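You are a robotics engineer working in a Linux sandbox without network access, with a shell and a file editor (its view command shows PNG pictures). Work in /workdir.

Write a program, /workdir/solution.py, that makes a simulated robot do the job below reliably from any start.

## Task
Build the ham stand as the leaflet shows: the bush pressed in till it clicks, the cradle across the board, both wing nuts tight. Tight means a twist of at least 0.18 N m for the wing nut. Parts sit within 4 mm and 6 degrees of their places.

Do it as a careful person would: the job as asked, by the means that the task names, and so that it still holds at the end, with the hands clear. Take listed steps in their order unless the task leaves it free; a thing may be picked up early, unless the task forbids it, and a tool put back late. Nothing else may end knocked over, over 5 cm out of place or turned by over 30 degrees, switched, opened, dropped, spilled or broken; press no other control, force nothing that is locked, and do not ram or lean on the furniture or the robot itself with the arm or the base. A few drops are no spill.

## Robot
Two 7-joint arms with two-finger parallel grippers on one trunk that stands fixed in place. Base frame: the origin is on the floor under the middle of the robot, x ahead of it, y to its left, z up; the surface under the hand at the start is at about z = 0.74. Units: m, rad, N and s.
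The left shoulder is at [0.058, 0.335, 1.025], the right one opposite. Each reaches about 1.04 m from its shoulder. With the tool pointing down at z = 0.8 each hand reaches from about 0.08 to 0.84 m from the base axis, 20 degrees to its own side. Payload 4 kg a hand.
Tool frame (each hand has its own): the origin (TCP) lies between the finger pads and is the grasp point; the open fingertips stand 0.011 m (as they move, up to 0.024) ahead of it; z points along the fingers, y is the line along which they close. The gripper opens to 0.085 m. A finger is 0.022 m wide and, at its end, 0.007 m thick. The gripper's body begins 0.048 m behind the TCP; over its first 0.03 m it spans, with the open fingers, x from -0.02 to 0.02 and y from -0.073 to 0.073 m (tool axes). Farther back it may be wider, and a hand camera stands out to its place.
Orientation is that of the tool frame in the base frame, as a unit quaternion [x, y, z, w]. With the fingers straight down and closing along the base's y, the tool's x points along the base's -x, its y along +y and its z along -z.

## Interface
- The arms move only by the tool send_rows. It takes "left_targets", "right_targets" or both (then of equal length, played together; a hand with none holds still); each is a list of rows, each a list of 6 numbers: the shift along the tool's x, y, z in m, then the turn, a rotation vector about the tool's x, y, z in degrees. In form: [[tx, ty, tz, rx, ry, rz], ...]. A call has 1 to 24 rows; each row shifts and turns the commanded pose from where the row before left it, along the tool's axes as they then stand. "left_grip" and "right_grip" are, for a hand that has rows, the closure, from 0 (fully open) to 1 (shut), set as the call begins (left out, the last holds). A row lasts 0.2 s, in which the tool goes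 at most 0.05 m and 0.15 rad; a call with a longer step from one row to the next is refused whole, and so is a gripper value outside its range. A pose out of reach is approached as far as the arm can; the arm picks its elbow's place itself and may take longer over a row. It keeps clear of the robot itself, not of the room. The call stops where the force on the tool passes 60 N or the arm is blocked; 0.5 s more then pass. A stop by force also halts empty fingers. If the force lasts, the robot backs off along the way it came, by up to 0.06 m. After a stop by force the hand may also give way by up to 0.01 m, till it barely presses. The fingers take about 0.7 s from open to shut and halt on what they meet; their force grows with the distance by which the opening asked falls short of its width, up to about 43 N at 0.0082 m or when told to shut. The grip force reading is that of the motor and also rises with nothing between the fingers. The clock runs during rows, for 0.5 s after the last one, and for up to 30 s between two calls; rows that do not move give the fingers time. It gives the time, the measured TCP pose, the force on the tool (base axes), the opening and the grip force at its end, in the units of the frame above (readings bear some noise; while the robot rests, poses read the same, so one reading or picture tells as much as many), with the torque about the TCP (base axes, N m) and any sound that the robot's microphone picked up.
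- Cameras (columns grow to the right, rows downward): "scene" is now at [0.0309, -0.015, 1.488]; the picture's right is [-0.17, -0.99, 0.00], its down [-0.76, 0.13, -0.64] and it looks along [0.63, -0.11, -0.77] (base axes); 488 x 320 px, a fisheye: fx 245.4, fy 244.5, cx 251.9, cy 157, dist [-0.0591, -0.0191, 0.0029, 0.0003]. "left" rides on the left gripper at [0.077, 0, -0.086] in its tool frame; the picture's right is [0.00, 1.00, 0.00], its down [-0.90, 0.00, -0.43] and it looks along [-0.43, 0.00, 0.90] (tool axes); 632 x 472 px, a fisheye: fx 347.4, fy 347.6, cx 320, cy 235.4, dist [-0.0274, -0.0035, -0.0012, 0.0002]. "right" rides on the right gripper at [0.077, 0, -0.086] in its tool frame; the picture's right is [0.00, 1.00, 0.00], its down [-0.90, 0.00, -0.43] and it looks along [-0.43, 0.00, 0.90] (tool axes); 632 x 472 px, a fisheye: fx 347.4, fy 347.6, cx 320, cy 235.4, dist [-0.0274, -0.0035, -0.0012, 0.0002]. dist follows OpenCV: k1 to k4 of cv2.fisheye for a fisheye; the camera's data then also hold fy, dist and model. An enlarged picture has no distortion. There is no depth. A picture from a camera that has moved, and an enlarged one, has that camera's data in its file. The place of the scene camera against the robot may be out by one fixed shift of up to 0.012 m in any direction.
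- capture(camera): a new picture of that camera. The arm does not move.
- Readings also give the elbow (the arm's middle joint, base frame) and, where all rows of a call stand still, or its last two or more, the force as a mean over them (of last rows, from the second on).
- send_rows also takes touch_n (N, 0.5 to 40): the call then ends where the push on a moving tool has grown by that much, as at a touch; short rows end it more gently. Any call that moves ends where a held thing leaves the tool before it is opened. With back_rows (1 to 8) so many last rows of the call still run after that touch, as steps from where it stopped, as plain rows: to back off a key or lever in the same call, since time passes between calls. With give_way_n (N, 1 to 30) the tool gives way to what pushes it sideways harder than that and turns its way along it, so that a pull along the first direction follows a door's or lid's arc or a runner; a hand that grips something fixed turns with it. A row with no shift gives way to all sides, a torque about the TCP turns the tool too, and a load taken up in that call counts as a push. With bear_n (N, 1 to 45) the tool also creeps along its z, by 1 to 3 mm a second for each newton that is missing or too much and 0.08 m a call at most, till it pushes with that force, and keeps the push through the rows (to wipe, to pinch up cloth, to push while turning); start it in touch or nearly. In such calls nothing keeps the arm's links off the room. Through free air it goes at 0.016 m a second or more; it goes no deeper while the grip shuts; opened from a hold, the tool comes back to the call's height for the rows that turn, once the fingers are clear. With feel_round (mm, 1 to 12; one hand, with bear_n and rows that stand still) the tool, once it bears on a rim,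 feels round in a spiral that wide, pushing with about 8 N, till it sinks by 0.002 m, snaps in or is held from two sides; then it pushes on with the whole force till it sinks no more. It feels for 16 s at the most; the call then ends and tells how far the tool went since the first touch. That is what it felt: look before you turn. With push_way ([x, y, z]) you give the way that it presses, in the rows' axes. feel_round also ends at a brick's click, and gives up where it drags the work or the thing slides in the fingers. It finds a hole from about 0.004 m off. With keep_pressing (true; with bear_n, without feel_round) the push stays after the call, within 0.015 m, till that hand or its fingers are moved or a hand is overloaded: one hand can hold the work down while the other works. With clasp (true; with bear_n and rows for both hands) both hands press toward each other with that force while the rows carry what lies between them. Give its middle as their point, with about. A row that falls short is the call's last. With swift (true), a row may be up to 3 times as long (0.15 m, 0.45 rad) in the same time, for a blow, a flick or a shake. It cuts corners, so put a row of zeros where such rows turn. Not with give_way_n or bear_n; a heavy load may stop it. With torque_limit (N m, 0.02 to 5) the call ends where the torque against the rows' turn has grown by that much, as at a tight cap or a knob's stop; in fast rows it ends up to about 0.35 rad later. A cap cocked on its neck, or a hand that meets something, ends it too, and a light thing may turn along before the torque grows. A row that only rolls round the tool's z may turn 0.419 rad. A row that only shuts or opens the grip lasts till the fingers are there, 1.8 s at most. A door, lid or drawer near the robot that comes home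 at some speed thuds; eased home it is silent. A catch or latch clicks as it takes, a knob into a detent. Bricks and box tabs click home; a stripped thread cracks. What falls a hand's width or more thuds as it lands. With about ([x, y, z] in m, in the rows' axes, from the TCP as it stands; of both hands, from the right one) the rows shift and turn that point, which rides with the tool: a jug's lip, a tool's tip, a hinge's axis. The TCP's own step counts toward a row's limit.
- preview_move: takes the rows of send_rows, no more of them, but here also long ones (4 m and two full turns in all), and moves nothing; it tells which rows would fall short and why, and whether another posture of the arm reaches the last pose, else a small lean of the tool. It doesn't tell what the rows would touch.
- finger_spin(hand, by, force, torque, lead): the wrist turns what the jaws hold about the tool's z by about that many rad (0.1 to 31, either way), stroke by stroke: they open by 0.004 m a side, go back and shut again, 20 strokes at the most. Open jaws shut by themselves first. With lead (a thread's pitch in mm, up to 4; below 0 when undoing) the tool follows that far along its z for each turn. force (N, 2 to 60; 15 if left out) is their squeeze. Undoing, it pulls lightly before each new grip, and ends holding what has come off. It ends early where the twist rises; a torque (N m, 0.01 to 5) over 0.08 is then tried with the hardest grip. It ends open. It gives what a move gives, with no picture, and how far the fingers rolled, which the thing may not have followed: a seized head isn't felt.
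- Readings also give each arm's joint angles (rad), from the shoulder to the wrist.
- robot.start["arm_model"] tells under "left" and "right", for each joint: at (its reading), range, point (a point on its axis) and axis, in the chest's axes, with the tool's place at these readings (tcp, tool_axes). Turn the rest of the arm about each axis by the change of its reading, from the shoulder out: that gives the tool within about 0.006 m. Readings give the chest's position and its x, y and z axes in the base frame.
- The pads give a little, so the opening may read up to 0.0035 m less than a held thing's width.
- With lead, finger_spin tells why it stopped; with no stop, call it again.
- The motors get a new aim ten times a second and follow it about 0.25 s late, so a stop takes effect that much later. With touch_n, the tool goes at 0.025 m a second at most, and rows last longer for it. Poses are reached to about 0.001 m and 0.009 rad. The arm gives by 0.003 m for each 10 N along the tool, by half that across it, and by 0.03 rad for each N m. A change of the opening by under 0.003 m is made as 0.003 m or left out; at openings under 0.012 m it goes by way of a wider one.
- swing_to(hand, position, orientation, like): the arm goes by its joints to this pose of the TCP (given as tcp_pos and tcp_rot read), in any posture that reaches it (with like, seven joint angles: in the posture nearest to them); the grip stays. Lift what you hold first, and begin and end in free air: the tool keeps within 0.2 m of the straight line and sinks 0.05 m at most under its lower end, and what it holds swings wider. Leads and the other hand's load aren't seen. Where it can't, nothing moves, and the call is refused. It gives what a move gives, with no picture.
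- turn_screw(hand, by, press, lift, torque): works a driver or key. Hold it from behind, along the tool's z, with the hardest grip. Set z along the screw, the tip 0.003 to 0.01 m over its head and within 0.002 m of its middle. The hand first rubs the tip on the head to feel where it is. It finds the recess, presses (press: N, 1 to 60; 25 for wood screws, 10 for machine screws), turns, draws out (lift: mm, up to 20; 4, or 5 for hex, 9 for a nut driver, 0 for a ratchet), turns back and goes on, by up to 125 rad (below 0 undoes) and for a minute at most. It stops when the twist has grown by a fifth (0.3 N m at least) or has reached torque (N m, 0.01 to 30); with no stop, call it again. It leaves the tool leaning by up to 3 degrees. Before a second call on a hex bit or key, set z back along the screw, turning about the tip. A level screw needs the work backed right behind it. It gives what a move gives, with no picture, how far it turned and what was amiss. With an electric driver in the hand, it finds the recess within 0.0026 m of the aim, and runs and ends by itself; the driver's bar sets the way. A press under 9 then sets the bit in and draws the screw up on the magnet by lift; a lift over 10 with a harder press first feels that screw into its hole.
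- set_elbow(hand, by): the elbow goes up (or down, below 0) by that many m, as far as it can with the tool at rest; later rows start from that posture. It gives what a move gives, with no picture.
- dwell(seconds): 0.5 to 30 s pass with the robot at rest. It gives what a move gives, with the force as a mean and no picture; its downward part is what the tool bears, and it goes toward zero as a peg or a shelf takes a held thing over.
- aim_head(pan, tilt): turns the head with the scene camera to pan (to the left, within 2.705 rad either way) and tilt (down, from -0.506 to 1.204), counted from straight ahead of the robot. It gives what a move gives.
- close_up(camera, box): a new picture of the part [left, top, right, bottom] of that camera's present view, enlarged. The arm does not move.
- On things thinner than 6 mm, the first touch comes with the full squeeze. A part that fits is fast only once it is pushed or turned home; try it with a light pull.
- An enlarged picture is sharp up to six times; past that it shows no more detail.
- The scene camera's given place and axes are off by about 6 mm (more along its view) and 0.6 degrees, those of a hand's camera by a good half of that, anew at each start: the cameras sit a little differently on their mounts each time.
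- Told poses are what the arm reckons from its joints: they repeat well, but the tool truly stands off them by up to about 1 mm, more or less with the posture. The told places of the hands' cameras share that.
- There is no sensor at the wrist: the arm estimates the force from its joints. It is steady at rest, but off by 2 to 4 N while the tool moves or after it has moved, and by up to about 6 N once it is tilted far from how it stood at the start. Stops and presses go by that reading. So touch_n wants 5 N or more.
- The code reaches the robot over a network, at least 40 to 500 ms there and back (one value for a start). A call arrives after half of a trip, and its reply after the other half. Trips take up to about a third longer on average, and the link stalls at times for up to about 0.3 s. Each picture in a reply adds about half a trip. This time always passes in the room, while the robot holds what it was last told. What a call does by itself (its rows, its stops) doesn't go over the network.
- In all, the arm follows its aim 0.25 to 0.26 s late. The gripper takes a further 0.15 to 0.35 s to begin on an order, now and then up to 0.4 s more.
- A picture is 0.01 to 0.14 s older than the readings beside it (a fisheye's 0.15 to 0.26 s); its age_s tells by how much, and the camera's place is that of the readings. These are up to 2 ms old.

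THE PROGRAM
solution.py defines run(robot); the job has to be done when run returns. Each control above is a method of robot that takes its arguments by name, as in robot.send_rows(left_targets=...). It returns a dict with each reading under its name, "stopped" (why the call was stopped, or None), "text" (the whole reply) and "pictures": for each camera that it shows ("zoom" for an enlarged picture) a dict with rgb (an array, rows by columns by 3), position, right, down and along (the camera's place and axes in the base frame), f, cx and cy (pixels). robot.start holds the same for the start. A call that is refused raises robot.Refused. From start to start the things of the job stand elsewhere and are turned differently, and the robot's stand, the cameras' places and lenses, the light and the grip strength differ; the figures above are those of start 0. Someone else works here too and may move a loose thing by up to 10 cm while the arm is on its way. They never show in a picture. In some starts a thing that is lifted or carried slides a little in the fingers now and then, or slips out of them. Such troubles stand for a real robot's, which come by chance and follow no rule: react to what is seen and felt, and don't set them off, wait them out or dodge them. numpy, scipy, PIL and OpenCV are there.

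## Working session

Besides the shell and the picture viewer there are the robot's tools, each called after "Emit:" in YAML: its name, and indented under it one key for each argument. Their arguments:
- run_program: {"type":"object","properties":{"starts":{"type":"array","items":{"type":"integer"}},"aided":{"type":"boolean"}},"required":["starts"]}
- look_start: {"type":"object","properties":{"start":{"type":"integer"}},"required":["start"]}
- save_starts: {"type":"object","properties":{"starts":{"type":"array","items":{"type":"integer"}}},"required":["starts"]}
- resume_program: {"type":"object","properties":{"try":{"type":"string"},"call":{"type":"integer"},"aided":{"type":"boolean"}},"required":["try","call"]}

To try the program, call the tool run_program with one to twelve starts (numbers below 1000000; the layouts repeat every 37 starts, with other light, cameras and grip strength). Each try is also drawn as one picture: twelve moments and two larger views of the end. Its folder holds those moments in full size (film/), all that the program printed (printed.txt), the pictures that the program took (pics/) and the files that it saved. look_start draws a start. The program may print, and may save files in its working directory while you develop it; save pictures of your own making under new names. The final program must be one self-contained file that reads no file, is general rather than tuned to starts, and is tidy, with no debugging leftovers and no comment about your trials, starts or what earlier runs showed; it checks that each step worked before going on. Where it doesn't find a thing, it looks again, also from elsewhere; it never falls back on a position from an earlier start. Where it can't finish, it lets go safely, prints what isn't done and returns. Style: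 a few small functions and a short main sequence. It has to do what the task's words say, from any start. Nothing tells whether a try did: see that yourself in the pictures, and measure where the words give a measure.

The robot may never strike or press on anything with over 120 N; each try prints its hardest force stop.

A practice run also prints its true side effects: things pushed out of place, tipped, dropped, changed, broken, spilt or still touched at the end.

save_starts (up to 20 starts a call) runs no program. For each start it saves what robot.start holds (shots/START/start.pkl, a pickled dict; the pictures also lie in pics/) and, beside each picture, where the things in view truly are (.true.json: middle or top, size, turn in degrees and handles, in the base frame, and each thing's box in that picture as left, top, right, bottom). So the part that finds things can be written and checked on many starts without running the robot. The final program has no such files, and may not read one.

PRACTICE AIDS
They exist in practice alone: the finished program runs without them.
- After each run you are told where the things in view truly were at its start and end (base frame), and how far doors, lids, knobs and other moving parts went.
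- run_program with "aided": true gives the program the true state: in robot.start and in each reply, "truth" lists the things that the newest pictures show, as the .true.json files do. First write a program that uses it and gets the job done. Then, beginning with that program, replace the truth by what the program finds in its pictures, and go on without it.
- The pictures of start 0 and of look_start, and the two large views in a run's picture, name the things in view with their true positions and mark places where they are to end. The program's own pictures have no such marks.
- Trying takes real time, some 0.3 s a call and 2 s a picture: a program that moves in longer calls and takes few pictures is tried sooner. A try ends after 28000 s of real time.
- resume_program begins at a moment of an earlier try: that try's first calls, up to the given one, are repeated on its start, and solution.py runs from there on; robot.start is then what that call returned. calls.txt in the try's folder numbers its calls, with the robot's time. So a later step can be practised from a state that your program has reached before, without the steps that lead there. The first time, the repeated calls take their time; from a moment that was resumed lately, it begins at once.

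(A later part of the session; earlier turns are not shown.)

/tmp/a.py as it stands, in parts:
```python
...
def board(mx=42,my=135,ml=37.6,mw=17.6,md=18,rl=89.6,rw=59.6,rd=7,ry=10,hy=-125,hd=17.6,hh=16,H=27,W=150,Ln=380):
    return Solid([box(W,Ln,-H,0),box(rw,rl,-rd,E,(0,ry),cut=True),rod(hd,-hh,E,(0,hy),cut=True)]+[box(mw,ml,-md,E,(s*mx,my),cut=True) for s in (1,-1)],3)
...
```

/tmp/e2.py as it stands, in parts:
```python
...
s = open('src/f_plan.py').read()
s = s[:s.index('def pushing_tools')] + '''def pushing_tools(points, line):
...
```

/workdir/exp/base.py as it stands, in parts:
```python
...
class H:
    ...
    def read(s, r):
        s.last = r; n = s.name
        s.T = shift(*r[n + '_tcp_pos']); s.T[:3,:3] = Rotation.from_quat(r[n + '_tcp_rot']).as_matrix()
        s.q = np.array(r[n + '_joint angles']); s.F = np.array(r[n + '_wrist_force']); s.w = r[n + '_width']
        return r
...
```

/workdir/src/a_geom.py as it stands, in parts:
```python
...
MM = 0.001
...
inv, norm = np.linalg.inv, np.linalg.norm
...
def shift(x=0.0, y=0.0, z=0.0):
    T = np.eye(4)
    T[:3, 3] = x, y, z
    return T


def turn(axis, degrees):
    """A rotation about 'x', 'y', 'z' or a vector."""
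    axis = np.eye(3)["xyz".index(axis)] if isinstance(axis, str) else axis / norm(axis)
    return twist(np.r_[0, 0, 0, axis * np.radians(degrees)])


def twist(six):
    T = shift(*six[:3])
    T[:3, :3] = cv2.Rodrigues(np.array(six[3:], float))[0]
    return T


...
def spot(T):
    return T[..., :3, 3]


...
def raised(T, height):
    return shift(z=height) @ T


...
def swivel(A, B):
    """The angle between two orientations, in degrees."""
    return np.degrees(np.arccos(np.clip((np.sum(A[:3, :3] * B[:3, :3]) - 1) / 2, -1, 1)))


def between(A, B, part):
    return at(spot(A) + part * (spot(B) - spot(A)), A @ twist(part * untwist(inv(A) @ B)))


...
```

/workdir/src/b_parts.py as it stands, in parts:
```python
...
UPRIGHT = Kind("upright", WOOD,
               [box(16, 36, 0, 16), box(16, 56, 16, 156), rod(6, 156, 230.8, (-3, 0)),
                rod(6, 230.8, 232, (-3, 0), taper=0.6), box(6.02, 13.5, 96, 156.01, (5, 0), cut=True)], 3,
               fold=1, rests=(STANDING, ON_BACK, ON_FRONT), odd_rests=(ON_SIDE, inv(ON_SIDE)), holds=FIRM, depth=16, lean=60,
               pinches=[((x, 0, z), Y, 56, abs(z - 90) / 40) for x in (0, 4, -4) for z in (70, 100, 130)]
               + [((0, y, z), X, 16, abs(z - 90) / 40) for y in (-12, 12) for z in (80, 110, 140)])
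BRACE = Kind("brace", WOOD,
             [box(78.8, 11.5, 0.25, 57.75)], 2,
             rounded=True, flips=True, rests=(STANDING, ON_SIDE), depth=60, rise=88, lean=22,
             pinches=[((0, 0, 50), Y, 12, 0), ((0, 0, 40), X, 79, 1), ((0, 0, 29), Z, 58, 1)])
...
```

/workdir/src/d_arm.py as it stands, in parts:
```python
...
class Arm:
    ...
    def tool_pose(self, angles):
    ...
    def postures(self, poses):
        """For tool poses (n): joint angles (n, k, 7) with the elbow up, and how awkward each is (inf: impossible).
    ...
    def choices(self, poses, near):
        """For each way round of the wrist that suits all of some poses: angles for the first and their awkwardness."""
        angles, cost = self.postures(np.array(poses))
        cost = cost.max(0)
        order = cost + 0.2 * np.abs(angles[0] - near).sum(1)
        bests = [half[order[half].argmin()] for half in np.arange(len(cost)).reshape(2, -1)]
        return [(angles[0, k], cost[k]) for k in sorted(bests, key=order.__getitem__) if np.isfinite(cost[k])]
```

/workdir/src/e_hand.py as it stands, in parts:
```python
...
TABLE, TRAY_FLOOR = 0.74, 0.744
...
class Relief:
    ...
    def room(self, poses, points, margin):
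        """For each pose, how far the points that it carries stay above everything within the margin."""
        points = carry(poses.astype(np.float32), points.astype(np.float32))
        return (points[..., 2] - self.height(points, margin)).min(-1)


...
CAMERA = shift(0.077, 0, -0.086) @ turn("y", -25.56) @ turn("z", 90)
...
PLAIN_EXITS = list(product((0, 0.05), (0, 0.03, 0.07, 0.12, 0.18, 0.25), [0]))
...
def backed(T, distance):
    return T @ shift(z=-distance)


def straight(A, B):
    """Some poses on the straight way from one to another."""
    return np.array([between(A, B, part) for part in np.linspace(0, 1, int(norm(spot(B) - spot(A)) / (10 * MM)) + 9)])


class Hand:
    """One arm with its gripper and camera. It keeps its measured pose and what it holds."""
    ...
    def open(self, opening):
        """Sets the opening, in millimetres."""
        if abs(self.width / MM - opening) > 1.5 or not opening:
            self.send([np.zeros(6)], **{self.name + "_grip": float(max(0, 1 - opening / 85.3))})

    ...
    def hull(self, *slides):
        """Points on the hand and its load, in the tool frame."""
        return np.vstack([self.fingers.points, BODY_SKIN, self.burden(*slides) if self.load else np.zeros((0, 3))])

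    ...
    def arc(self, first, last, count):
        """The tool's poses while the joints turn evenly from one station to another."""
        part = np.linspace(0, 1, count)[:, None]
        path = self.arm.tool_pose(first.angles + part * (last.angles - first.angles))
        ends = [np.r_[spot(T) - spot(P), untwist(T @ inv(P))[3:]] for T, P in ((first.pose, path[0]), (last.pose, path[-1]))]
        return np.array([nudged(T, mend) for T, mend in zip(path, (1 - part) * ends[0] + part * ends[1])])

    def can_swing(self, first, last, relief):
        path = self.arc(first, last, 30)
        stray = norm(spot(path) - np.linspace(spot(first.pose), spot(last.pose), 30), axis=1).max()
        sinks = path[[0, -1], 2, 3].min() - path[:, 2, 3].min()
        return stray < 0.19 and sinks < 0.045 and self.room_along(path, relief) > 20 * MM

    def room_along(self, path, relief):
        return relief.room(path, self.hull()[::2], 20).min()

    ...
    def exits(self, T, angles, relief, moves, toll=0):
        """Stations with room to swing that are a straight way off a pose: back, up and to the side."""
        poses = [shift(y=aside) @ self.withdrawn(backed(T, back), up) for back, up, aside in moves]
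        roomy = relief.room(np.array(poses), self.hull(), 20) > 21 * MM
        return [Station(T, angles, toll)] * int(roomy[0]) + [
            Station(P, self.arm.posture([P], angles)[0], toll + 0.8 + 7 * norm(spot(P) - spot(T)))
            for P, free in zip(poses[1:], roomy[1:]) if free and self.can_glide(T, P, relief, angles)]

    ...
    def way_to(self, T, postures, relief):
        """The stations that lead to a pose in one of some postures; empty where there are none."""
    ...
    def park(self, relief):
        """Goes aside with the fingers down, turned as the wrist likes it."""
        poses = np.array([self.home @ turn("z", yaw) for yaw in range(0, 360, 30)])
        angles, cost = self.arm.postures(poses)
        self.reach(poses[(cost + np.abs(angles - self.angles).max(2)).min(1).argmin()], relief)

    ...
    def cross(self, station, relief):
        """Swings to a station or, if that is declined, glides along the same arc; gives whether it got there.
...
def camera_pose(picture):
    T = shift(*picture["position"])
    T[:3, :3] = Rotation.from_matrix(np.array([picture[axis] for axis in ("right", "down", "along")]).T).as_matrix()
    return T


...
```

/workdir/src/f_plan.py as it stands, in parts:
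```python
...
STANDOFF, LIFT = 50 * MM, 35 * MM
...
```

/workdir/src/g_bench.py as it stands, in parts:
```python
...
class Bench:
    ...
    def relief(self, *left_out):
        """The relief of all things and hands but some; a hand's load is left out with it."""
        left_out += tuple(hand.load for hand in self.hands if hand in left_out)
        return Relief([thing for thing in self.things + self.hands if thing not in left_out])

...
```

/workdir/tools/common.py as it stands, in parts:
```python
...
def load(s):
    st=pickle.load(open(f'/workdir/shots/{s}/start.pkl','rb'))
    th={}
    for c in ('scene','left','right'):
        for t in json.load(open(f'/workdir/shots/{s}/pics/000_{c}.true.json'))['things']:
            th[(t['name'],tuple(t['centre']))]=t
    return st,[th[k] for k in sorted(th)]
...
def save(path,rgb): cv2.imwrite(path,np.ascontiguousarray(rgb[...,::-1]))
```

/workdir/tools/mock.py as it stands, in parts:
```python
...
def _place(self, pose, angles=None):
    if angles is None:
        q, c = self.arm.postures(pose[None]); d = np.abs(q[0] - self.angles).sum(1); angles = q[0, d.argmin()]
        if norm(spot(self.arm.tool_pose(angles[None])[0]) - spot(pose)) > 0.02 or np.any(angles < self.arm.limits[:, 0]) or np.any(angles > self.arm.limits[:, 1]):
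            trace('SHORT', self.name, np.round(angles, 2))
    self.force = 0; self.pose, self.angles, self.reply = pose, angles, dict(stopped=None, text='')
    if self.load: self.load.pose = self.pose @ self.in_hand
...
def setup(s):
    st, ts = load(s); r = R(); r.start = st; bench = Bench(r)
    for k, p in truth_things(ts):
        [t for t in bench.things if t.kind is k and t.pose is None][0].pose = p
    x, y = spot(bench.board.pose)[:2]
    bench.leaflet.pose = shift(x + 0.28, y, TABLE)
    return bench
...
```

View /workdir/view/a.png

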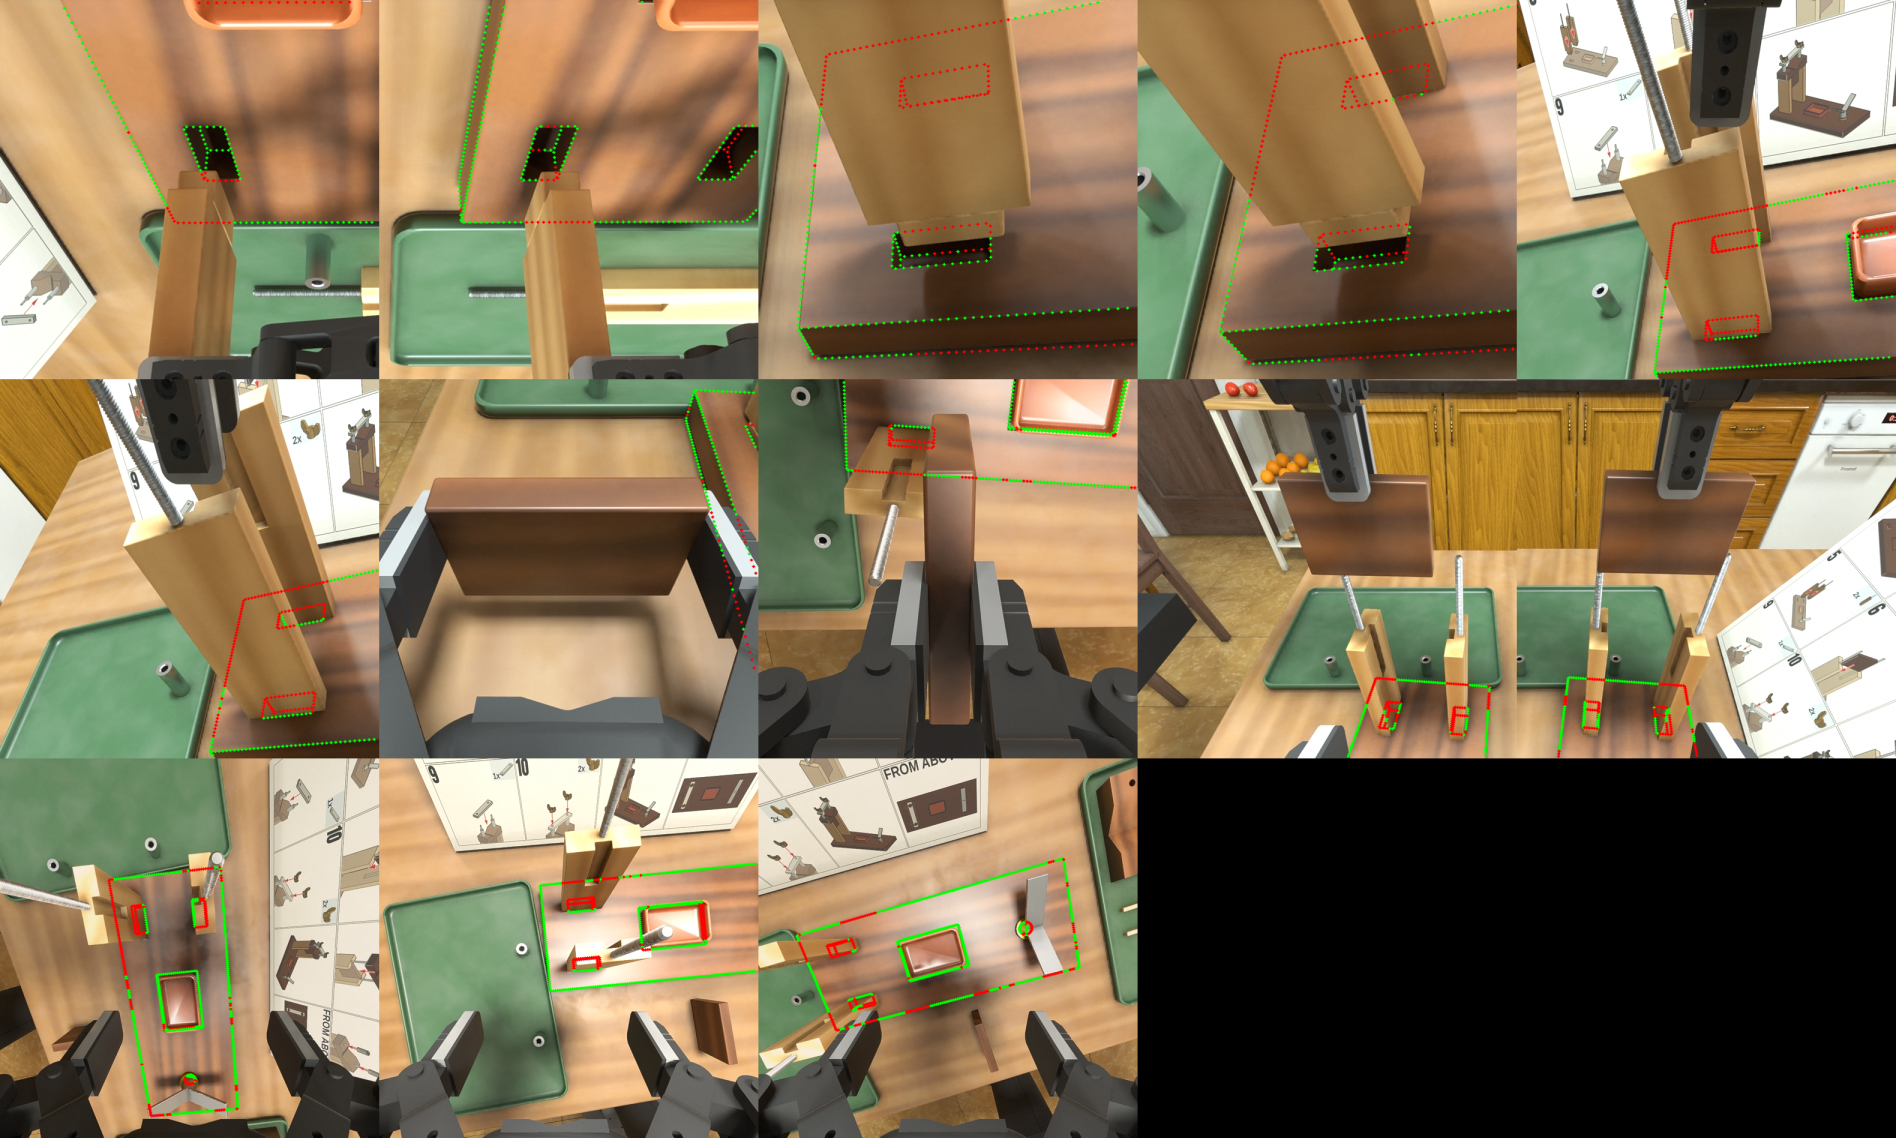

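```bash
cd /workdir; cat > /tmp/m2.py <<'E'
exec(open('/workdir/tools/mock.py').read().split("if __name__")[0])
import json
def cam(n): return camera_pose(json.load(open('/workdir/runs/078_start35/pics/%d_zoom.json'%n)))
def scene():
    bench=setup(3)
    for t in bench.things:
        if t not in (bench.board,bench.leaflet): t.pose=None
    bench.board.pose=shift(.624,.018,.767)
    for p in bench.parts[:5]: p.pose=bench.board.pose@p.seat; p.seated=True
    return bench
bench=scene(); L,Rr=bench.hands
T=cam(496)@inv(CAMERA); print('hover',spot(T),T[:3,2],T[:3,0])
T=backed(raised(T,-UPRIGHT.rise),STANDOFF); print(spot(T))
L.width=26*MM
q,c=L.arm.postures(T[None])
R2=cam(519)@inv(CAMERA); _place(Rr,R2)
for k in np.argsort(c[0])[:10]:
    if not np.isfinite(c[0,k]): continue
    _place(L,T,q[0,k]); moves=[]
    g=Hand.glide; s=Hand.swing
    def gl(self,*p,**k): moves.append(('glide',self.pose,p[-1])); return g(self,*p,**k)
    def sw(self,st): moves.append(('swing',self.pose,st.pose)); return s(self,st)
    Hand.glide,Hand.swing=gl,sw
    rel=bench.relief(L); L.park(rel)
    Hand.glide,Hand.swing=g,s
    print(np.round(q[0,k],2),'%.1f'%c[0,k],[(m[0],np.round(spot(m[2])-spot(m[1]),3),round(swivel(m[1],m[2]))) for m in moves])
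    path=straight(moves[0][1],moves[0][2]); fine=np.array([between(moves[0][1],moves[0][2],x) for x in np.linspace(0,1,400)])
    for mg in (0,1,3): print('   margin',mg,np.round(rel.room(path,L.hull(),mg)[:12]*1000), 'fine',np.round(rel.room(fine,L.hull(),mg).min()*1000))
E
python3 /tmp/m2.py; sed -n 120,217p src/a_geom.py
```

```text
hover [0.581 0.139 0.937] [ 0.001  0.25  -0.968] [-0.002 -0.968 -0.25 ]
[0.581 0.127 0.949]
[0.49 0.75 0.   1.08 0.22 1.43 1.03] 0.0 [('glide', array([-0.   , -0.013,  0.078]), 0), ('swing', array([-0.161,  0.316,  0.057]), 91)]
   margin 0 [ 91.  96. 101. 111. 112. 117. 125. 128. 133. 138. 144. 203.] fine 91.0
   margin 1 [ 83.  88.  93.  99. 104. 109. 114. 120. 125. 130. 135. 140.] fine 83.0
   margin 3 [ 63.  68.  73.  79.  84.  89.  94. 100. 105. 110. 115. 120.] fine 63.0
[ 0.23  0.81 -0.58  1.08  0.6   1.53  0.8 ] 0.1 [('glide', array([-0.   , -0.013,  0.078]), 0), ('swing', array([-0.161,  0.316,  0.057]), 91)]
   margin 0 [ 91.  96. 101. 111. 112. 117. 125. 128. 133. 138. 144. 203.] fine 91.0
   margin 1 [ 83.  88.  93.  99. 104. 109. 114. 120. 125. 130. 135. 140.] fine 83.0
   margin 3 [ 63.  68.  73.  79.  84.  89.  94. 100. 105. 110. 115. 120.] fine 63.0
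[ 0.75  0.81  0.58  1.08 -0.17  1.42  1.29] 0.1 [('glide', array([-0.   , -0.013,  0.078]), 0), ('swing', array([-0.161,  0.316,  0.057]), 91)]
   margin 0 [ 91.  96. 101. 111. 112. 117. 125. 128. 133. 138. 144. 203.] fine 91.0
   margin 1 [ 83.  88.  93.  99. 104. 109. 114. 120. 125. 130. 135. 140.] fine 83.0
   margin 3 [ 63.  68.  73.  79.  84.  89.  94. 100. 105. 110. 115. 120.] fine 63.0
[ 0.92  0.95  1.08  1.08 -0.55  1.51  1.53] 0.3 [('glide', array([-0.   , -0.013,  0.078]), 0), ('swing', array([-0.161,  0.316,  0.057]), 62)]
   margin 0 [ 91.  96. 101. 111. 112. 117. 125. 128. 133. 138. 144. 203.] fine 91.0
   margin 1 [ 83.  88.  93.  99. 104. 109. 114. 120. 125. 130. 135. 140.] fine 83.0
   margin 3 [ 63.  68.  73.  79.  84.  89.  94. 100. 105. 110. 115. 120.] fine 63.0
[ 0.07  0.95 -1.08  1.08  0.95  1.71  0.62] 0.5 [('glide', array([0.  , 0.  , 0.12]), 0), ('swing', array([-0.161,  0.303,  0.016]), 91)]
   margin 0 [ 91.  98. 104. 110. 117. 123. 129. 136. 142. 148. 155. 161.] fine 91.0
   margin 1 [ 83.  89.  96. 102. 108. 115. 121. 127. 134. 140. 146. 152.] fine 83.0
   margin 3 [ 63.  69.  76.  82.  88.  95. 101. 107. 113. 120. 126. 132.] fine 63.0
[ 0.07  0.95 -1.08  1.08 -2.19 -1.71 -2.52] 0.8 [('glide', array([-0.   , -0.013,  0.078]), 0), ('swing', array([-0.161,  0.316,  0.057]), 14)]
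   margin 0 [ 91.  96. 101. 111. 112. 117. 125. 128. 133. 138. 144. 203.] fine 91.0
   margin 1 [ 83.  88.  93.  99. 104. 109. 114. 120. 125. 130. 135. 140.] fine 83.0
   margin 3 [ 63.  68.  73.  79.  84.  89.  94. 100. 105. 110. 115. 120.] fine 63.0
[ 0.23  0.81 -0.58  1.08 -2.54 -1.53 -2.34] 1.1 [('glide', array([0.  , 0.  , 0.12]), 0), ('swing', array([-0.161,  0.303,  0.016]), 14)]
   margin 0 [ 91.  98. 104. 110. 117. 123. 129. 136. 142. 148. 155. 161.] fine 91.0
   margin 1 [ 83.  89.  96. 102. 108. 115. 121. 127. 134. 140. 146. 152.] fine 83.0
   margin 3 [ 63.  69.  76.  82.  88.  95. 101. 107. 113. 120. 126. 132.] fine 63.0
[ 0.92  0.95  1.08  1.08  2.59 -1.51 -1.61] 1.4 [('glide', array([-0.   , -0.013,  0.078]), 0), ('swing', array([-0.161,  0.316,  0.057]), 62)]
   margin 0 [ 91.  96. 101. 111. 112. 117. 125. 128. 133. 138. 144. 203.] fine 91.0
   margin 1 [ 83.  88.  93.  99. 104. 109. 114. 120. 125. 130. 135. 140.] fine 83.0
   margin 3 [ 63.  68.  73.  79.  84.  89.  94. 100. 105. 110. 115. 120.] fine 63.0
    def lines(self):
        """Each edge as its two ends and, where it only is a facet of a round face, that face's normal."""
        a, b = self.rings
        for i in range(len(a)):
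            yield a[i - 1], a[i], np.zeros(3)
            yield b[i - 1], b[i], np.zeros(3)
            before, after = self.normals[(i - 1) % len(a)], self.normals[i]
            yield a[i], b[i], (before + after) / 2 if angle(before, after) < 20 else np.zeros(3)


def box(x, y, low, high, middle=(0, 0), corner=0, **more):
    arc = np.radians(np.linspace(0, 90, 7) if corner else [45])
    outline = [(middle[0] + sx * (x / 2 - corner) + corner * np.cos(a + k * np.pi / 2),
                middle[1] + sy * (y / 2 - corner) + corner * np.sin(a + k * np.pi / 2))
               for k, (sx, sy) in enumerate([(1, 1), (-1, 1), (-1, -1), (1, -1)]) for a in arc]
    return Prism(outline, low, high, **more)


def rod(diameter, low, high, middle=(0, 0), **more):
    a = np.radians(np.arange(0, 360, 12))
    return Prism(np.c_[np.cos(a), np.sin(a)] * diameter / 2 + middle, low, high, **more)


def bore(diameter, mouth, low, high):
    """A hole with both mouths chamfered."""
    depth = (mouth - diameter) / 2
    return [rod(diameter, low - 1, high + 1, cut=True),
            rod(mouth, high + 0.01, high - depth, cut=True, taper=diameter / mouth),
            rod(mouth, low - 0.01, low + depth, cut=True, taper=diameter / mouth)]


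def mirrored(outline):
    return [outline, [(-a, b) for a, b in outline]]


class Solid:
    """Prisms joined and cut in their order, with points strewn along the edges that result.

    The edges of a rounded solid only show where they are its outline.
    """

    def __init__(self, prisms, spacing, rounded=False):
        self.prisms, self.rounded = prisms, rounded
        rows = []
        for prism in prisms:
            for a, b, normal in prism.lines():
                count = max(1, round(norm(b - a) / (spacing * MM)))
                rows += [(a + (b - a) * (i + 0.5) / count, (b - a) / norm(b - a), normal) for i in range(count)]
        points, tangents, normals = (np.array(column) for column in zip(*rows))
        u = np.cross(tangents, [0.31, 0.53, 0.79])
        u /= norm(u, axis=1)[:, None]
        ring = np.radians(np.arange(2, 360, 5))[:, None, None]
        around = points + 0.1 * MM * (np.cos(ring) * u + np.sin(ring) * np.cross(tangents, u))
        filled = self.holds(around).sum(0)
        on_skin = (filled > 4) & (filled < 68)
        keep = on_skin & (normals.any(1) | (np.abs(filled - 36) > 7))
        self.points, self.tangents, self.normals = points[keep], tangents[keep], normals[keep]
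        self.low, self.high = self.points.min(0), self.points.max(0)
        self.middle, self.size = (self.low + self.high) / 2, norm(self.high - self.low)

    def holds(self, points):
        flat = points.reshape(-1, 3)
        inside = np.zeros(len(flat), bool)
        for prism in self.prisms:
            inside[prism.holds(flat)] = not prism.cut
        return inside.reshape(points.shape[:-1])

    @cached_property
    def skin(self):
        return self.strewn(max(1.5 * MM, self.size / 200))

    def strewn(self, step):
        """Points all over the surface, at most a step apart."""
        ticks = [np.linspace(a + 1e-5, b - 1e-5, int((b - a) / step) + 2) for a, b in zip(self.low, self.high)]
        grid = np.stack(np.meshgrid(*ticks, indexing="ij"), -1)
        inside = self.holds(grid)
        return np.vstack([grid[inside & ~ndimage.binary_erosion(inside)], self.points])

    def hides(self, points, eye):
        """Which points the solid hides from the eye, all in its own frame."""
        way = (eye - points) / norm(eye - points, axis=1)[:, None]
        with np.errstate(divide="ignore", invalid="ignore"):
            ends = np.sort([(self.low - points) / way, (self.high - points) / way], 0)
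        first, last = np.maximum(ends[0].max(1), 0), np.minimum(ends[1].min(1), norm(eye - points, axis=1))
        hidden = first < last
        steps = first[hidden] + 0.5 * MM + np.linspace(0, 1, 40)[:, None] ** 1.5 * (last - first)[hidden]
        hidden[hidden] = self.holds(points[hidden] + steps[..., None] * way[hidden]).any(0)
        return hidden

    def seen_from(self, eye):
        """The points and tangents of the edges and outlines that show from the eye, in its own frame."""
        way = (eye - self.points) / norm(eye - self.points, axis=1)[:, None]
        across = norm(np.cross(way, self.tangents), axis=1)
        keep = (np.abs(np.sum(way * self.normals, 1)) <= 0.105 * across) & (across > 0.3)
        if self.rounded:
            keep &= self.normals.any(1) | ~self.holds(self.points - 0.5 * MM * way)
        keep[keep] = ~self.hides(self.points[keep] + 0.15 * MM * self.normals[keep], eye)
        return self.points[keep], self.tangents[keep]
```

```bash
cd /workdir; cat > solution.py <<'E'
def run(robot):
    s = robot.start
    for k in s:
        if k not in ("pictures", "arm_model", "text", "truth"):
            print(k, s[k])
    print(s["text"][:600])
    robot.capture(camera="scene")
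E
```

```text
(no output)
```

Emit:
resume_program:
  try: "078_start35"
  call: 468

```text
start 35: the program ran to its end; ended at 1064 s after 1 calls; force stops 0; side effects: none; picture: runs/079_start35/film.png
truly, at the start (base frame, m): ham stand board middle [0.625, 0.02, 0.753], turned -90.0 degrees; upright middle [0.565, 0.414, 0.752], turned -90.0 degrees; spacer sleeve middle [0.5, 0.266, 0.759], turned -90.0 degrees; upright middle [0.565, 0.328, 0.752], turned -90.0 degrees; spacer sleeve middle [0.63, 0.266, 0.759], turned -90.0 degrees; brace panel middle [0.572, -0.256, 0.758], turned 106.0 degrees; hoof saddle middle [0.692, -0.243, 0.757], turned -91.0 degrees; clamp bar middle [0.69, -0.311, 0.756], turned -91.0 degrees; hip cradle middle [0.689, -0.377, 0.783], turned -91.0 degrees; drip dish middle [0.569, -0.364, 0.754], turned -1.0 degrees; wing nut middle [0.48, -0.264, 0.751], turned -57.0 degrees; wing nut middle [0.469, -0.318, 0.751], turned 74.0 degrees; swivel bush middle [0.464, -0.389, 0.755], turned 52.0 degrees; green spares tray middle [0.605, -0.307, 0.751], turned -91.0 degrees; ham stand leaflet middle [0.874, 0.13, 0.873], turned -96.0 degrees; green parts tray middle [0.57, 0.35, 0.746], turned -90.0 degrees
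truly, at the end (base frame, m): ham stand board middle [0.625, 0.02, 0.753], turned -90.0 degrees; upright middle [0.667, 0.155, 0.867], turned -90.0 degrees; spacer sleeve middle [0.5, 0.266, 0.759], turned -90.0 degrees; upright middle [0.583, 0.155, 0.867], turned 90.0 degrees; spacer sleeve middle [0.63, 0.266, 0.759], turned -90.0 degrees; brace panel middle [0.572, -0.256, 0.758], turned -86.0 degrees; hoof saddle middle [0.692, -0.243, 0.757], turned -91.0 degrees; clamp bar middle [0.69, -0.311, 0.756], turned -91.0 degrees; hip cradle middle [0.625, -0.105, 0.797], turned -90.0 degrees; drip dish middle [0.626, 0.03, 0.771], turned -90.0 degrees; wing nut middle [0.481, -0.266, 0.751], turned -57.0 degrees; wing nut middle [0.469, -0.32, 0.751], turned 73.0 degrees; swivel bush middle [0.625, -0.105, 0.765], turned 58.0 degrees; green parts tray middle [0.57, 0.35, 0.746], turned -90.0 degrees; ham stand leaflet middle [0.874, 0.13, 0.873], turned -96.0 degrees
stopped None
clock 1064.3
left_tcp_pos [0.4191, 0.4306, 1.0848]
left_tcp_rot [1.0, 0.0, 0.002, -0.001]
left_wrist_force [0.6, -0.2, 0.8]
left_moment [0.22, 0.04, 0.0]
left_width 0.0265
left_finger_force 0.0
left_joint angles [-0.225, 0.143, 0.061, 1.578, -0.007, 1.417, 0.284]
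left_elbow [0.1181, 0.3489, 1.441]
right_tcp_pos [0.423, 0.0923, 0.8946]
right_tcp_rot [0.88, -0.022, 0.434, -0.19]
right_wrist_force [-0.7, 1.8, -1.0]
right_moment [0.21, -0.04, -0.44]
right_width 0.0853
right_finger_force 0.1
right_joint angles [1.225, 0.634, 0.031, 2.192, -1.012, -0.778, -0.131]
right_elbow [0.149, -0.097, 1.3641]
chest position [-0.0002, -0.0, 1.0248]
chest axes [[1.0, 0.0001, 0.0], [-0.0001, 1.0, 0.0], [0.0, 0.0, 1.0]]
head pan, tilt [0.017, 0.7]
clock: 1064.3
left_tcp_pos: [0.4191, 0.4306, 1.0848]
left_tcp_rot: [1.0, 0.0, 0.002, -0.001]
left_wrist_force: [0.6, -0.2, 0.8]
left_moment: [0.22, 0.04, 0.0]
left_width: 0.0265
left_finger_force: 0.0
left_joint angles: [-0.225, 0.143, 0.061, 1.578, -0.007, 1.417, 0.284]
left_elbow: [0.1181, 0.3489, 1.441]
right_tcp_pos: [0.423, 0.0923, 0.8946]
right_tcp_rot: [0.88, -0.022, 0.434, -0.19]
right_wrist_force: [-0.7, 1.8, -1.0]
right_moment: [0.21, -0.04, -0.44]
right_width: 0.0853
right_finger_force: 0.1
right_joint angles: [1.225, 0.634, 0.031, 2.192, -1.012, -0.778, -0.131]
right_elbow: [0.149,
```

Emit:
resume_program:
  try: "078_start35"
  call: 481

```text
start 35: the program ran to its end; ended at 1088 s after 1 calls; force stops 0; side effects: ham panel is still touched; picture: runs/080_start35/film.png
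truly, at the start (base frame, m): ham stand board middle [0.625, 0.02, 0.753], turned -90.0 degrees; upright middle [0.565, 0.414, 0.752], turned -90.0 degrees; spacer sleeve middle [0.5, 0.266, 0.759], turned -90.0 degrees; upright middle [0.565, 0.328, 0.752], turned -90.0 degrees; spacer sleeve middle [0.63, 0.266, 0.759], turned -90.0 degrees; brace panel middle [0.572, -0.256, 0.758], turned 106.0 degrees; hoof saddle middle [0.692, -0.243, 0.757], turned -91.0 degrees; clamp bar middle [0.69, -0.311, 0.756], turned -91.0 degrees; hip cradle middle [0.689, -0.377, 0.783], turned -91.0 degrees; drip dish middle [0.569, -0.364, 0.754], turned -1.0 degrees; wing nut middle [0.48, -0.264, 0.751], turned -57.0 degrees; wing nut middle [0.469, -0.318, 0.751], turned 74.0 degrees; swivel bush middle [0.464, -0.389, 0.755], turned 52.0 degrees; green spares tray middle [0.605, -0.307, 0.751], turned -91.0 degrees; ham stand leaflet middle [0.874, 0.13, 0.873], turned -96.0 degrees; green parts tray middle [0.57, 0.35, 0.746], turned -90.0 degrees
truly, at the end (base frame, m): ham stand board middle [0.625, 0.02, 0.753], turned -90.0 degrees; upright middle [0.667, 0.155, 0.867], turned -90.0 degrees; spacer sleeve middle [0.5, 0.266, 0.759], turned -90.0 degrees; upright middle [0.583, 0.155, 0.867], turned 90.0 degrees; spacer sleeve middle [0.63, 0.266, 0.759], turned -90.0 degrees; brace panel middle [0.503, -0.19, 0.992], turned 17.0 degrees; hoof saddle middle [0.692, -0.243, 0.757], turned -91.0 degrees; clamp bar middle [0.69, -0.311, 0.756], turned -91.0 degrees; hip cradle middle [0.625, -0.105, 0.797], turned -90.0 degrees; drip dish middle [0.626, 0.03, 0.771], turned -90.0 degrees; swivel bush middle [0.625, -0.105, 0.765], turned 58.0 degrees; green spares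 tray middle [0.605, -0.307, 0.751], turned -92.0 degrees; green parts tray middle [0.57, 0.35, 0.746], turned -90.0 degrees
stopped None
clock 1087.5
left_tcp_pos [0.4196, 0.43, 1.0849]
left_tcp_rot [1.0, -0.001, 0.002, -0.001]
left_wrist_force [1.2, 0.8, 1.0]
left_moment [0.08, 0.33, 0.13]
left_width 0.0265
left_finger_force 0.0
left_joint angles [-0.223, 0.145, 0.059, 1.576, -0.007, 1.417, 0.284]
left_elbow [0.1181, 0.3489, 1.441]
right_tcp_pos [0.5071, -0.1886, 1.0058]
right_tcp_rot [0.964, 0.145, 0.218, -0.034]
right_wrist_force [1.2, -0.3, -0.6]
right_moment [0.17, 0.27, 0.0]
right_width 0.0788
right_finger_force 36.5
right_joint angles [0.279, 0.15, -0.03, 1.939, 0.01, 0.607, -0.014]
right_elbow [0.122, -0.318, 1.4411]
chest position [-0.0001, -0.0, 1.0248]
chest axes [[1.0, 0.0, 0.0], [0.0, 1.0, 0.0], [0.0, 0.0, 1.0]]
head pan, tilt [0.017, 0.7]
clock: 1087.5
left_tcp_pos: [0.4196, 0.43, 1.0849]
left_tcp_rot: [1.0, -0.001, 0.002, -0.001]
left_wrist_force: [1.2, 0.8, 1.0]
left_moment: [0.08, 0.33, 0.13]
left_width: 0.0265
left_finger_force: 0.0
left_joint angles: [-0.223, 0.145, 0.059, 1.576, -0.007, 1.417, 0.284]
left_elbow: [0.1181, 0.3489, 1.441]
right_tcp_pos: [0.5071, -0.1886, 1.0058]
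right_tcp_rot: [0.964, 0.145, 0.218, -0.034]
right_wrist_force: [1.2, -0.3, -0.6]
right_moment: [0.17, 0.27, 0.0]
right_width: 0.0788
right_finger_force: 36.5
right_joint angles: [0.279, 0.15, -0.03, 1.939, 0.01, 0.607, -0.014]
right_elbow: [0.122, -
```

```bash
cd /workdir; python3 tools/final.py >/dev/null; cat > /tmp/m3.py <<'E'
exec(open('/tmp/m2.py').read().split("bench=scene()")[0])
bench=scene(); L,H=bench.hands
bench.trays[0].pose=shift(.57,.35,TABLE); bench.trays[1].pose=shift(.605,-.307,TABLE)
_place(L,L.home,np.array([-0.223, 0.145, 0.059, 1.576, -0.007, 1.417, 0.284]))
P=twist(np.r_[[0.5071, -0.1886, 1.0058],Rotation.from_quat([0.964, 0.145, 0.218, -0.034]).as_rotvec()])
_place(H,P,np.array([0.279, 0.15, -0.03, 1.939, 0.01, 0.607, -0.014])); H.width=78.8*MM
print('fk',spot(H.arm.tool_pose(H.angles[None])[0]), H.arm.limits)
T=cam(539)@inv(CAMERA); print(spot(T),T[:3,2],T[:3,0])
brace=bench.parts[5]; H.load=brace; H.in_hand=shift(z=0.014)@turn('z',90)@turn('x',90)@shift(*-BRACE.solid.middle); brace.pose=H.pose@H.in_hand
rel=bench.relief(H)
post=H.arm.choices([T,raised(T,-LIFT)],H.angles); print(post)
way=H.way_to(T,post,rel)
for s in way: print(np.round(spot(s.pose),3),np.round(s.angles,2))
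for a,b in zip(way,way[1:]):
    path=H.arc(a,b,30); print(np.round(spot(path)[::3],3)); print(np.round(rel.room(path,H.hull()[::2],20)*1000))
for q,c in post:
  for g in H.exits(T,q,rel,PLAIN_EXITS):
    path=H.arc(H.here,g,30); print(np.round(spot(g.pose),3),np.round(g.angles,2),H.can_swing(H.here,g,rel), np.round(H.room_along(path,rel),3), 'max x %.3f y %.3f'%tuple(spot(path).max(0)[:2]))
E
python3 /tmp/m3.py
```

```text
fk [ 0.507 -0.188  1.006] [[-3.054  3.054]
 [-2.199  2.199]
 [-3.054  3.054]
 [ 0.035  2.531]
 [-3.054  3.054]
 [-2.042  2.042]
 [-3.054  3.054]]
[0.475 0.094 0.816] [ 0.001  0.966 -0.259] [-0.001  0.259  0.966]
[(array([ 0.293,  1.124, -0.   ,  1.847,  1.325, -1.263, -0.17 ]), np.float64(0.17315684088685193))]
[ 0.507 -0.189  1.006] [ 0.28  0.15 -0.03  1.94  0.01  0.61 -0.01]
[0.474 0.045 0.859] [ 0.18  1.01 -0.    1.92  1.45 -1.28 -0.21]
[[ 0.507 -0.189  1.006]
 [ 0.564 -0.196  0.992]
 [ 0.612 -0.19   0.98 ]
 [ 0.648 -0.171  0.966]
 [ 0.669 -0.139  0.948]
 [ 0.673 -0.1    0.927]
 [ 0.658 -0.057  0.905]
 [ 0.626 -0.017  0.883]
 [ 0.577  0.017  0.867]
 [ 0.517  0.039  0.859]]
[220. 213. 204. 185. 173. 167. 142. 136. 125. 117.  99.  83.  69.  61.  53.  45.  39.  34.  37.  39.  59.  52.  46.  42.  44.  41.  41.  51.  51.  78.]
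[0.475 0.094 0.816] [ 0.29  1.12 -0.    1.85  1.33 -1.26 -0.17] False -0.067 max x 0.675 y 0.094
[0.475 0.094 0.846] [ 0.29  1.05 -0.    1.87  1.34 -1.25 -0.22] False -0.038 max x 0.672 y 0.094
[0.475 0.094 0.886] [ 0.29  0.95 -0.    1.9   1.36 -1.24 -0.29] False 0.002 max x 0.670 y 0.094
[0.475 0.094 0.936] [ 0.29  0.84 -0.    1.91  1.4  -1.22 -0.4 ] True 0.052 max x 0.668 y 0.094
[0.475 0.094 0.996] [ 0.29  0.7  -0.    1.9   1.46 -1.2  -0.56] True 0.114 max x 0.669 y 0.094
[0.475 0.094 1.066] [ 0.29  0.56 -0.    1.85  1.53 -1.18 -0.76] False 0.182 max x 0.673 y 0.094
[0.474 0.045 0.829] [ 0.18  1.09 -0.    1.9   1.43 -1.28 -0.16] False 0.011 max x 0.676 y 0.045
[0.474 0.045 0.859] [ 0.18  1.01 -0.    1.92  1.45 -1.28 -0.21] True 0.034 max x 0.674 y 0.045
[0.474 0.045 0.899] [ 0.18  0.91 -0.    1.94  1.47 -1.27 -0.29] True 0.065 max x 0.672 y 0.045
[0.474 0.045 0.949] [ 0.18  0.79 -0.    1.95  1.5  -1.26 -0.41] True 0.106 max x 0.672 y 0.045
[0.474 0.045 1.009] [ 0.18  0.66 -0.    1.93  1.55 -1.25 -0.57] True 0.153 max x 0.674 y 0.045
[0.474 0.045 1.079] [ 0.18  0.52 -0.    1.88  1.62 -1.26 -0.78] False 0.197 max x 0.679 y 0.045
```

```bash
cd /workdir; cat > solution.py <<'E'
import numpy as np
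from scipy.spatial.transform import Rotation
def run(robot):
    z = np.array([0.001, 0.966, -0.259]); x = np.array([-0.001, 0.259, 0.966])
    q = Rotation.from_matrix(np.array([x, np.cross(z, x), z]).T).as_quat().tolist()
    r = robot.swing_to(hand="right", position=[0.474, 0.045, 0.859], orientation=q, like=[0.18, 1.01, 0., 1.92, 1.45, -1.28, -0.21])
    print(r["text"])
    robot.capture(camera="scene")
E
```

```text
(no output)
```

Emit:
resume_program:
  try: "078_start35"
  call: 481

```text
start 35: the program ran to its end; ended at 1096 s after 2 calls; force stops 0; side effects: ham panel is still touched; picture: runs/081_start35/film.png
truly, at the start (base frame, m): ham stand board middle [0.625, 0.02, 0.753], turned -90.0 degrees; upright middle [0.565, 0.414, 0.752], turned -90.0 degrees; spacer sleeve middle [0.5, 0.266, 0.759], turned -90.0 degrees; upright middle [0.565, 0.328, 0.752], turned -90.0 degrees; spacer sleeve middle [0.63, 0.266, 0.759], turned -90.0 degrees; brace panel middle [0.572, -0.256, 0.758], turned 106.0 degrees; hoof saddle middle [0.692, -0.243, 0.757], turned -91.0 degrees; clamp bar middle [0.69, -0.311, 0.756], turned -91.0 degrees; hip cradle middle [0.689, -0.377, 0.783], turned -91.0 degrees; drip dish middle [0.569, -0.364, 0.754], turned -1.0 degrees; wing nut middle [0.48, -0.264, 0.751], turned -57.0 degrees; wing nut middle [0.469, -0.318, 0.751], turned 74.0 degrees; swivel bush middle [0.464, -0.389, 0.755], turned 52.0 degrees; green spares tray middle [0.605, -0.307, 0.751], turned -91.0 degrees; ham stand leaflet middle [0.874, 0.13, 0.873], turned -96.0 degrees; green parts tray middle [0.57, 0.35, 0.746], turned -90.0 degrees
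truly, at the end (base frame, m): ham stand board middle [0.625, 0.02, 0.753], turned -90.0 degrees; upright middle [0.667, 0.155, 0.867], turned -90.0 degrees; spacer sleeve middle [0.5, 0.266, 0.759], turned -90.0 degrees; upright middle [0.583, 0.155, 0.867], turned 90.0 degrees; spacer sleeve middle [0.63, 0.266, 0.759], turned -90.0 degrees; brace panel middle [0.475, 0.053, 0.844], turned 90.0 degrees; hoof saddle middle [0.692, -0.243, 0.757], turned -91.0 degrees; hip cradle middle [0.625, -0.105, 0.797], turned 176.0 degrees; drip dish middle [0.626, 0.03, 0.771], turned -90.0 degrees; wing nut middle [0.481, -0.266, 0.751], turned -57.0 degrees; wing nut middle [0.469, -0.32, 0.751], turned 73.0 degrees; swivel bush middle [0.625, -0.105, 0.765], turned 58.0 degrees; green parts tray middle [0.57, 0.35, 0.746], turned -90.0 degrees; green spares tray middle [0.605, -0.307, 0.751], turned -92.0 degrees; ham stand leaflet middle [0.874, 0.13, 0.873], turned -96.0 degrees
clock: 1095.6
left_tcp_pos: [0.4196, 0.4301, 1.0849]
left_tcp_rot: [1.0, -0.001, 0.002, -0.001]
left_wrist_force: [1.2, 1.5, 0.5]
left_moment: [-0.18, 0.35, 0.06]
left_width: 0.0265
left_finger_force: 0.0
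left_joint angles: [-0.223, 0.145, 0.059, 1.576, -0.007, 1.417, 0.284]
left_elbow: [0.1181, 0.3489, 1.441]
right_tcp_pos: [0.4739, 0.0451, 0.8594]
right_tcp_rot: [0.562, 0.561, 0.43, -0.429]
right_wrist_force: [-0.7, 1.2, -0.1]
right_moment: [0.09, -0.11, -0.17]
right_width: 0.0788
right_finger_force: 36.4
right_joint angles: [0.15, 1.014, -0.042, 1.923, 1.459, -1.241, -0.206]
right_elbow: [0.414, -0.2821, 1.248]
chest position: [-0.0001, -0.0, 1.0248]
chest axes: [[1.0, 0.0, 0.0], [0.0, 1.0, 0.0], [0.0, 0.0, 1.0]]
head pan, tilt: [0.017, 0.7]
```

```bash
cd /workdir; ls runs/081_start35 runs/081_start35/film runs/081_start35/pics | head -40; tail -4 runs/081_start35/calls.txt
```

```text
runs/081_start35:
calls.txt
film
film.png
pics
printed.txt
solution.py

runs/081_start35/film:
00_1084s.png
01_1084s.png
02_1084s.png
03_1096s.png
04_1096s.png
05_1096s.png
06_1096s.png
07_1096s.png
08_1096s.png
09_1096s.png
10_1096s.png
11_1096s.png

runs/081_start35/pics:
541_scene.json
541_scene.png
480 1085.3 s send_rows
481 1087.5 s swing_to
482 1095.6 s swing_to
483 1095.7 s capture
```

View /workdir/runs/081_start35/film.png

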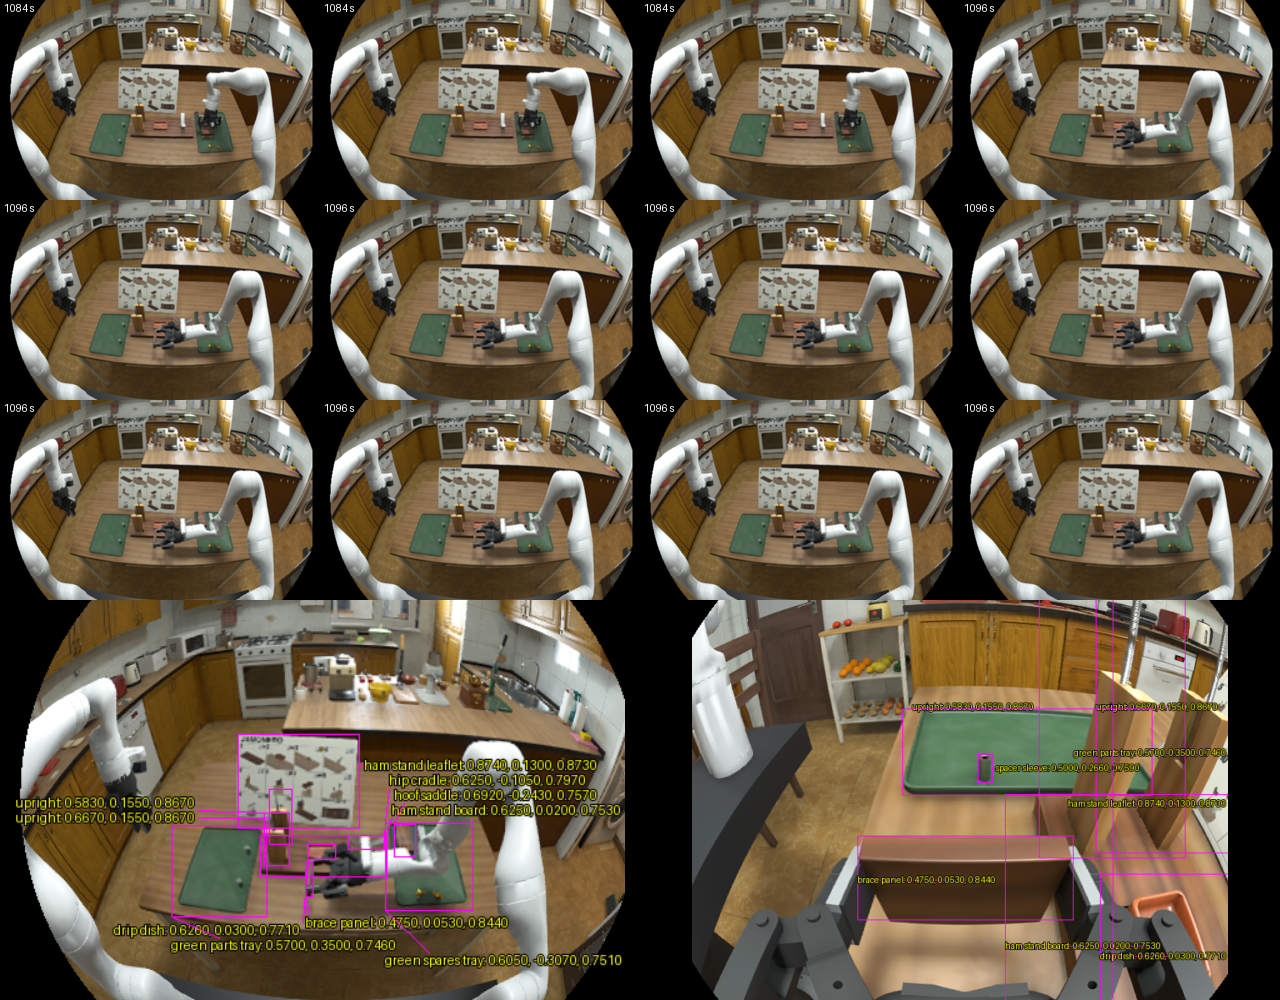

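```bash
cd /workdir; cat > /tmp/sw.py <<'E'
exec(open('/workdir/tools/mock.py').read().split("if __name__")[0])
import re,os
bench=setup(3); H={h.name:h for h in bench.hands}
rows=[]
for d in sorted(glob.glob('/workdir/runs/0[4-7]*')):
    if not os.path.exists(d+'/log.txt'): continue
    calls={}
    for l in open(d+'/calls.txt'):
        m=re.match(r'(\d+) ([\d.]+) s (\w+)',l)
        if m: calls[int(m[1])]=(float(m[2]),m[3])
    L=open(d+'/log.txt').read().split('\n')
    for i,l in enumerate(L):
        m=re.match(r'\[(\d+) (\d+)s\] swing (\w+) \[(.*?)\] \[(.*?)\]',l)
        if not m or i+1<len(L) and 'REFUSED' in L[i+1]: continue
        n=int(m[1]); a,b=np.array(m[4].split(),float),np.array(m[5].split(),float)
        for k in (0,1):
            if n+1+k in calls and calls[n+1+k][1]=='swing_to' and n+k in calls and abs(calls[n+k][0]-float(m[2]))<0.6:
                p=H[m[3]].arm.tool_pose(a+np.linspace(0,1,30)[:,None]*(b-a)); P=spot(p)
                stray=norm(P-np.linspace(P[0],P[-1],30),axis=1).max()
                rows.append((calls[n+1+k][0]-calls[n+k][0],np.abs(a-b).max(),np.abs(a-b).argmax(),stray,calls[n+k][1]=='swing_to',P[[0,-1],2].min()-P[:,2].min(),*np.abs(a-b))); break
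rows=np.array(rows); print(len(rows)); np.save('/tmp/sw.npy',rows)
import matplotlib; matplotlib.use('Agg')
E
python3 /tmp/sw.py 2>&1 | tail -3; python3 - <<'E'
import numpy as np,cv2
r=np.load('/tmp/sw.npy'); im=np.full((900,1400,3),255,np.uint8)
for t in range(0,21,2): cv2.line(im,(0,880-t*40),(1400,880-t*40),(220,220,220)); cv2.putText(im,str(t),(0,878-t*40),0,.5,0)
for q in range(7): cv2.line(im,(30+q*220,0),(30+q*220,900),(220,220,220))
for x in r:
    c=(0,0,255) if x[3]>.17 else (0,160,255) if x[3]>.12 else (255,0,0)
    cv2.circle(im,(int(30+x[1]*220),int(880-x[0]*40)),3,c,-1 if x[4] else 1)
cv2.imwrite('/workdir/view/a.png',im)
E
```

```text
    import matplotlib; matplotlib.use('Agg')
    ^^^^^^^^^^^^^^^^^
ModuleNotFoundError: No module named 'matplotlib'
```

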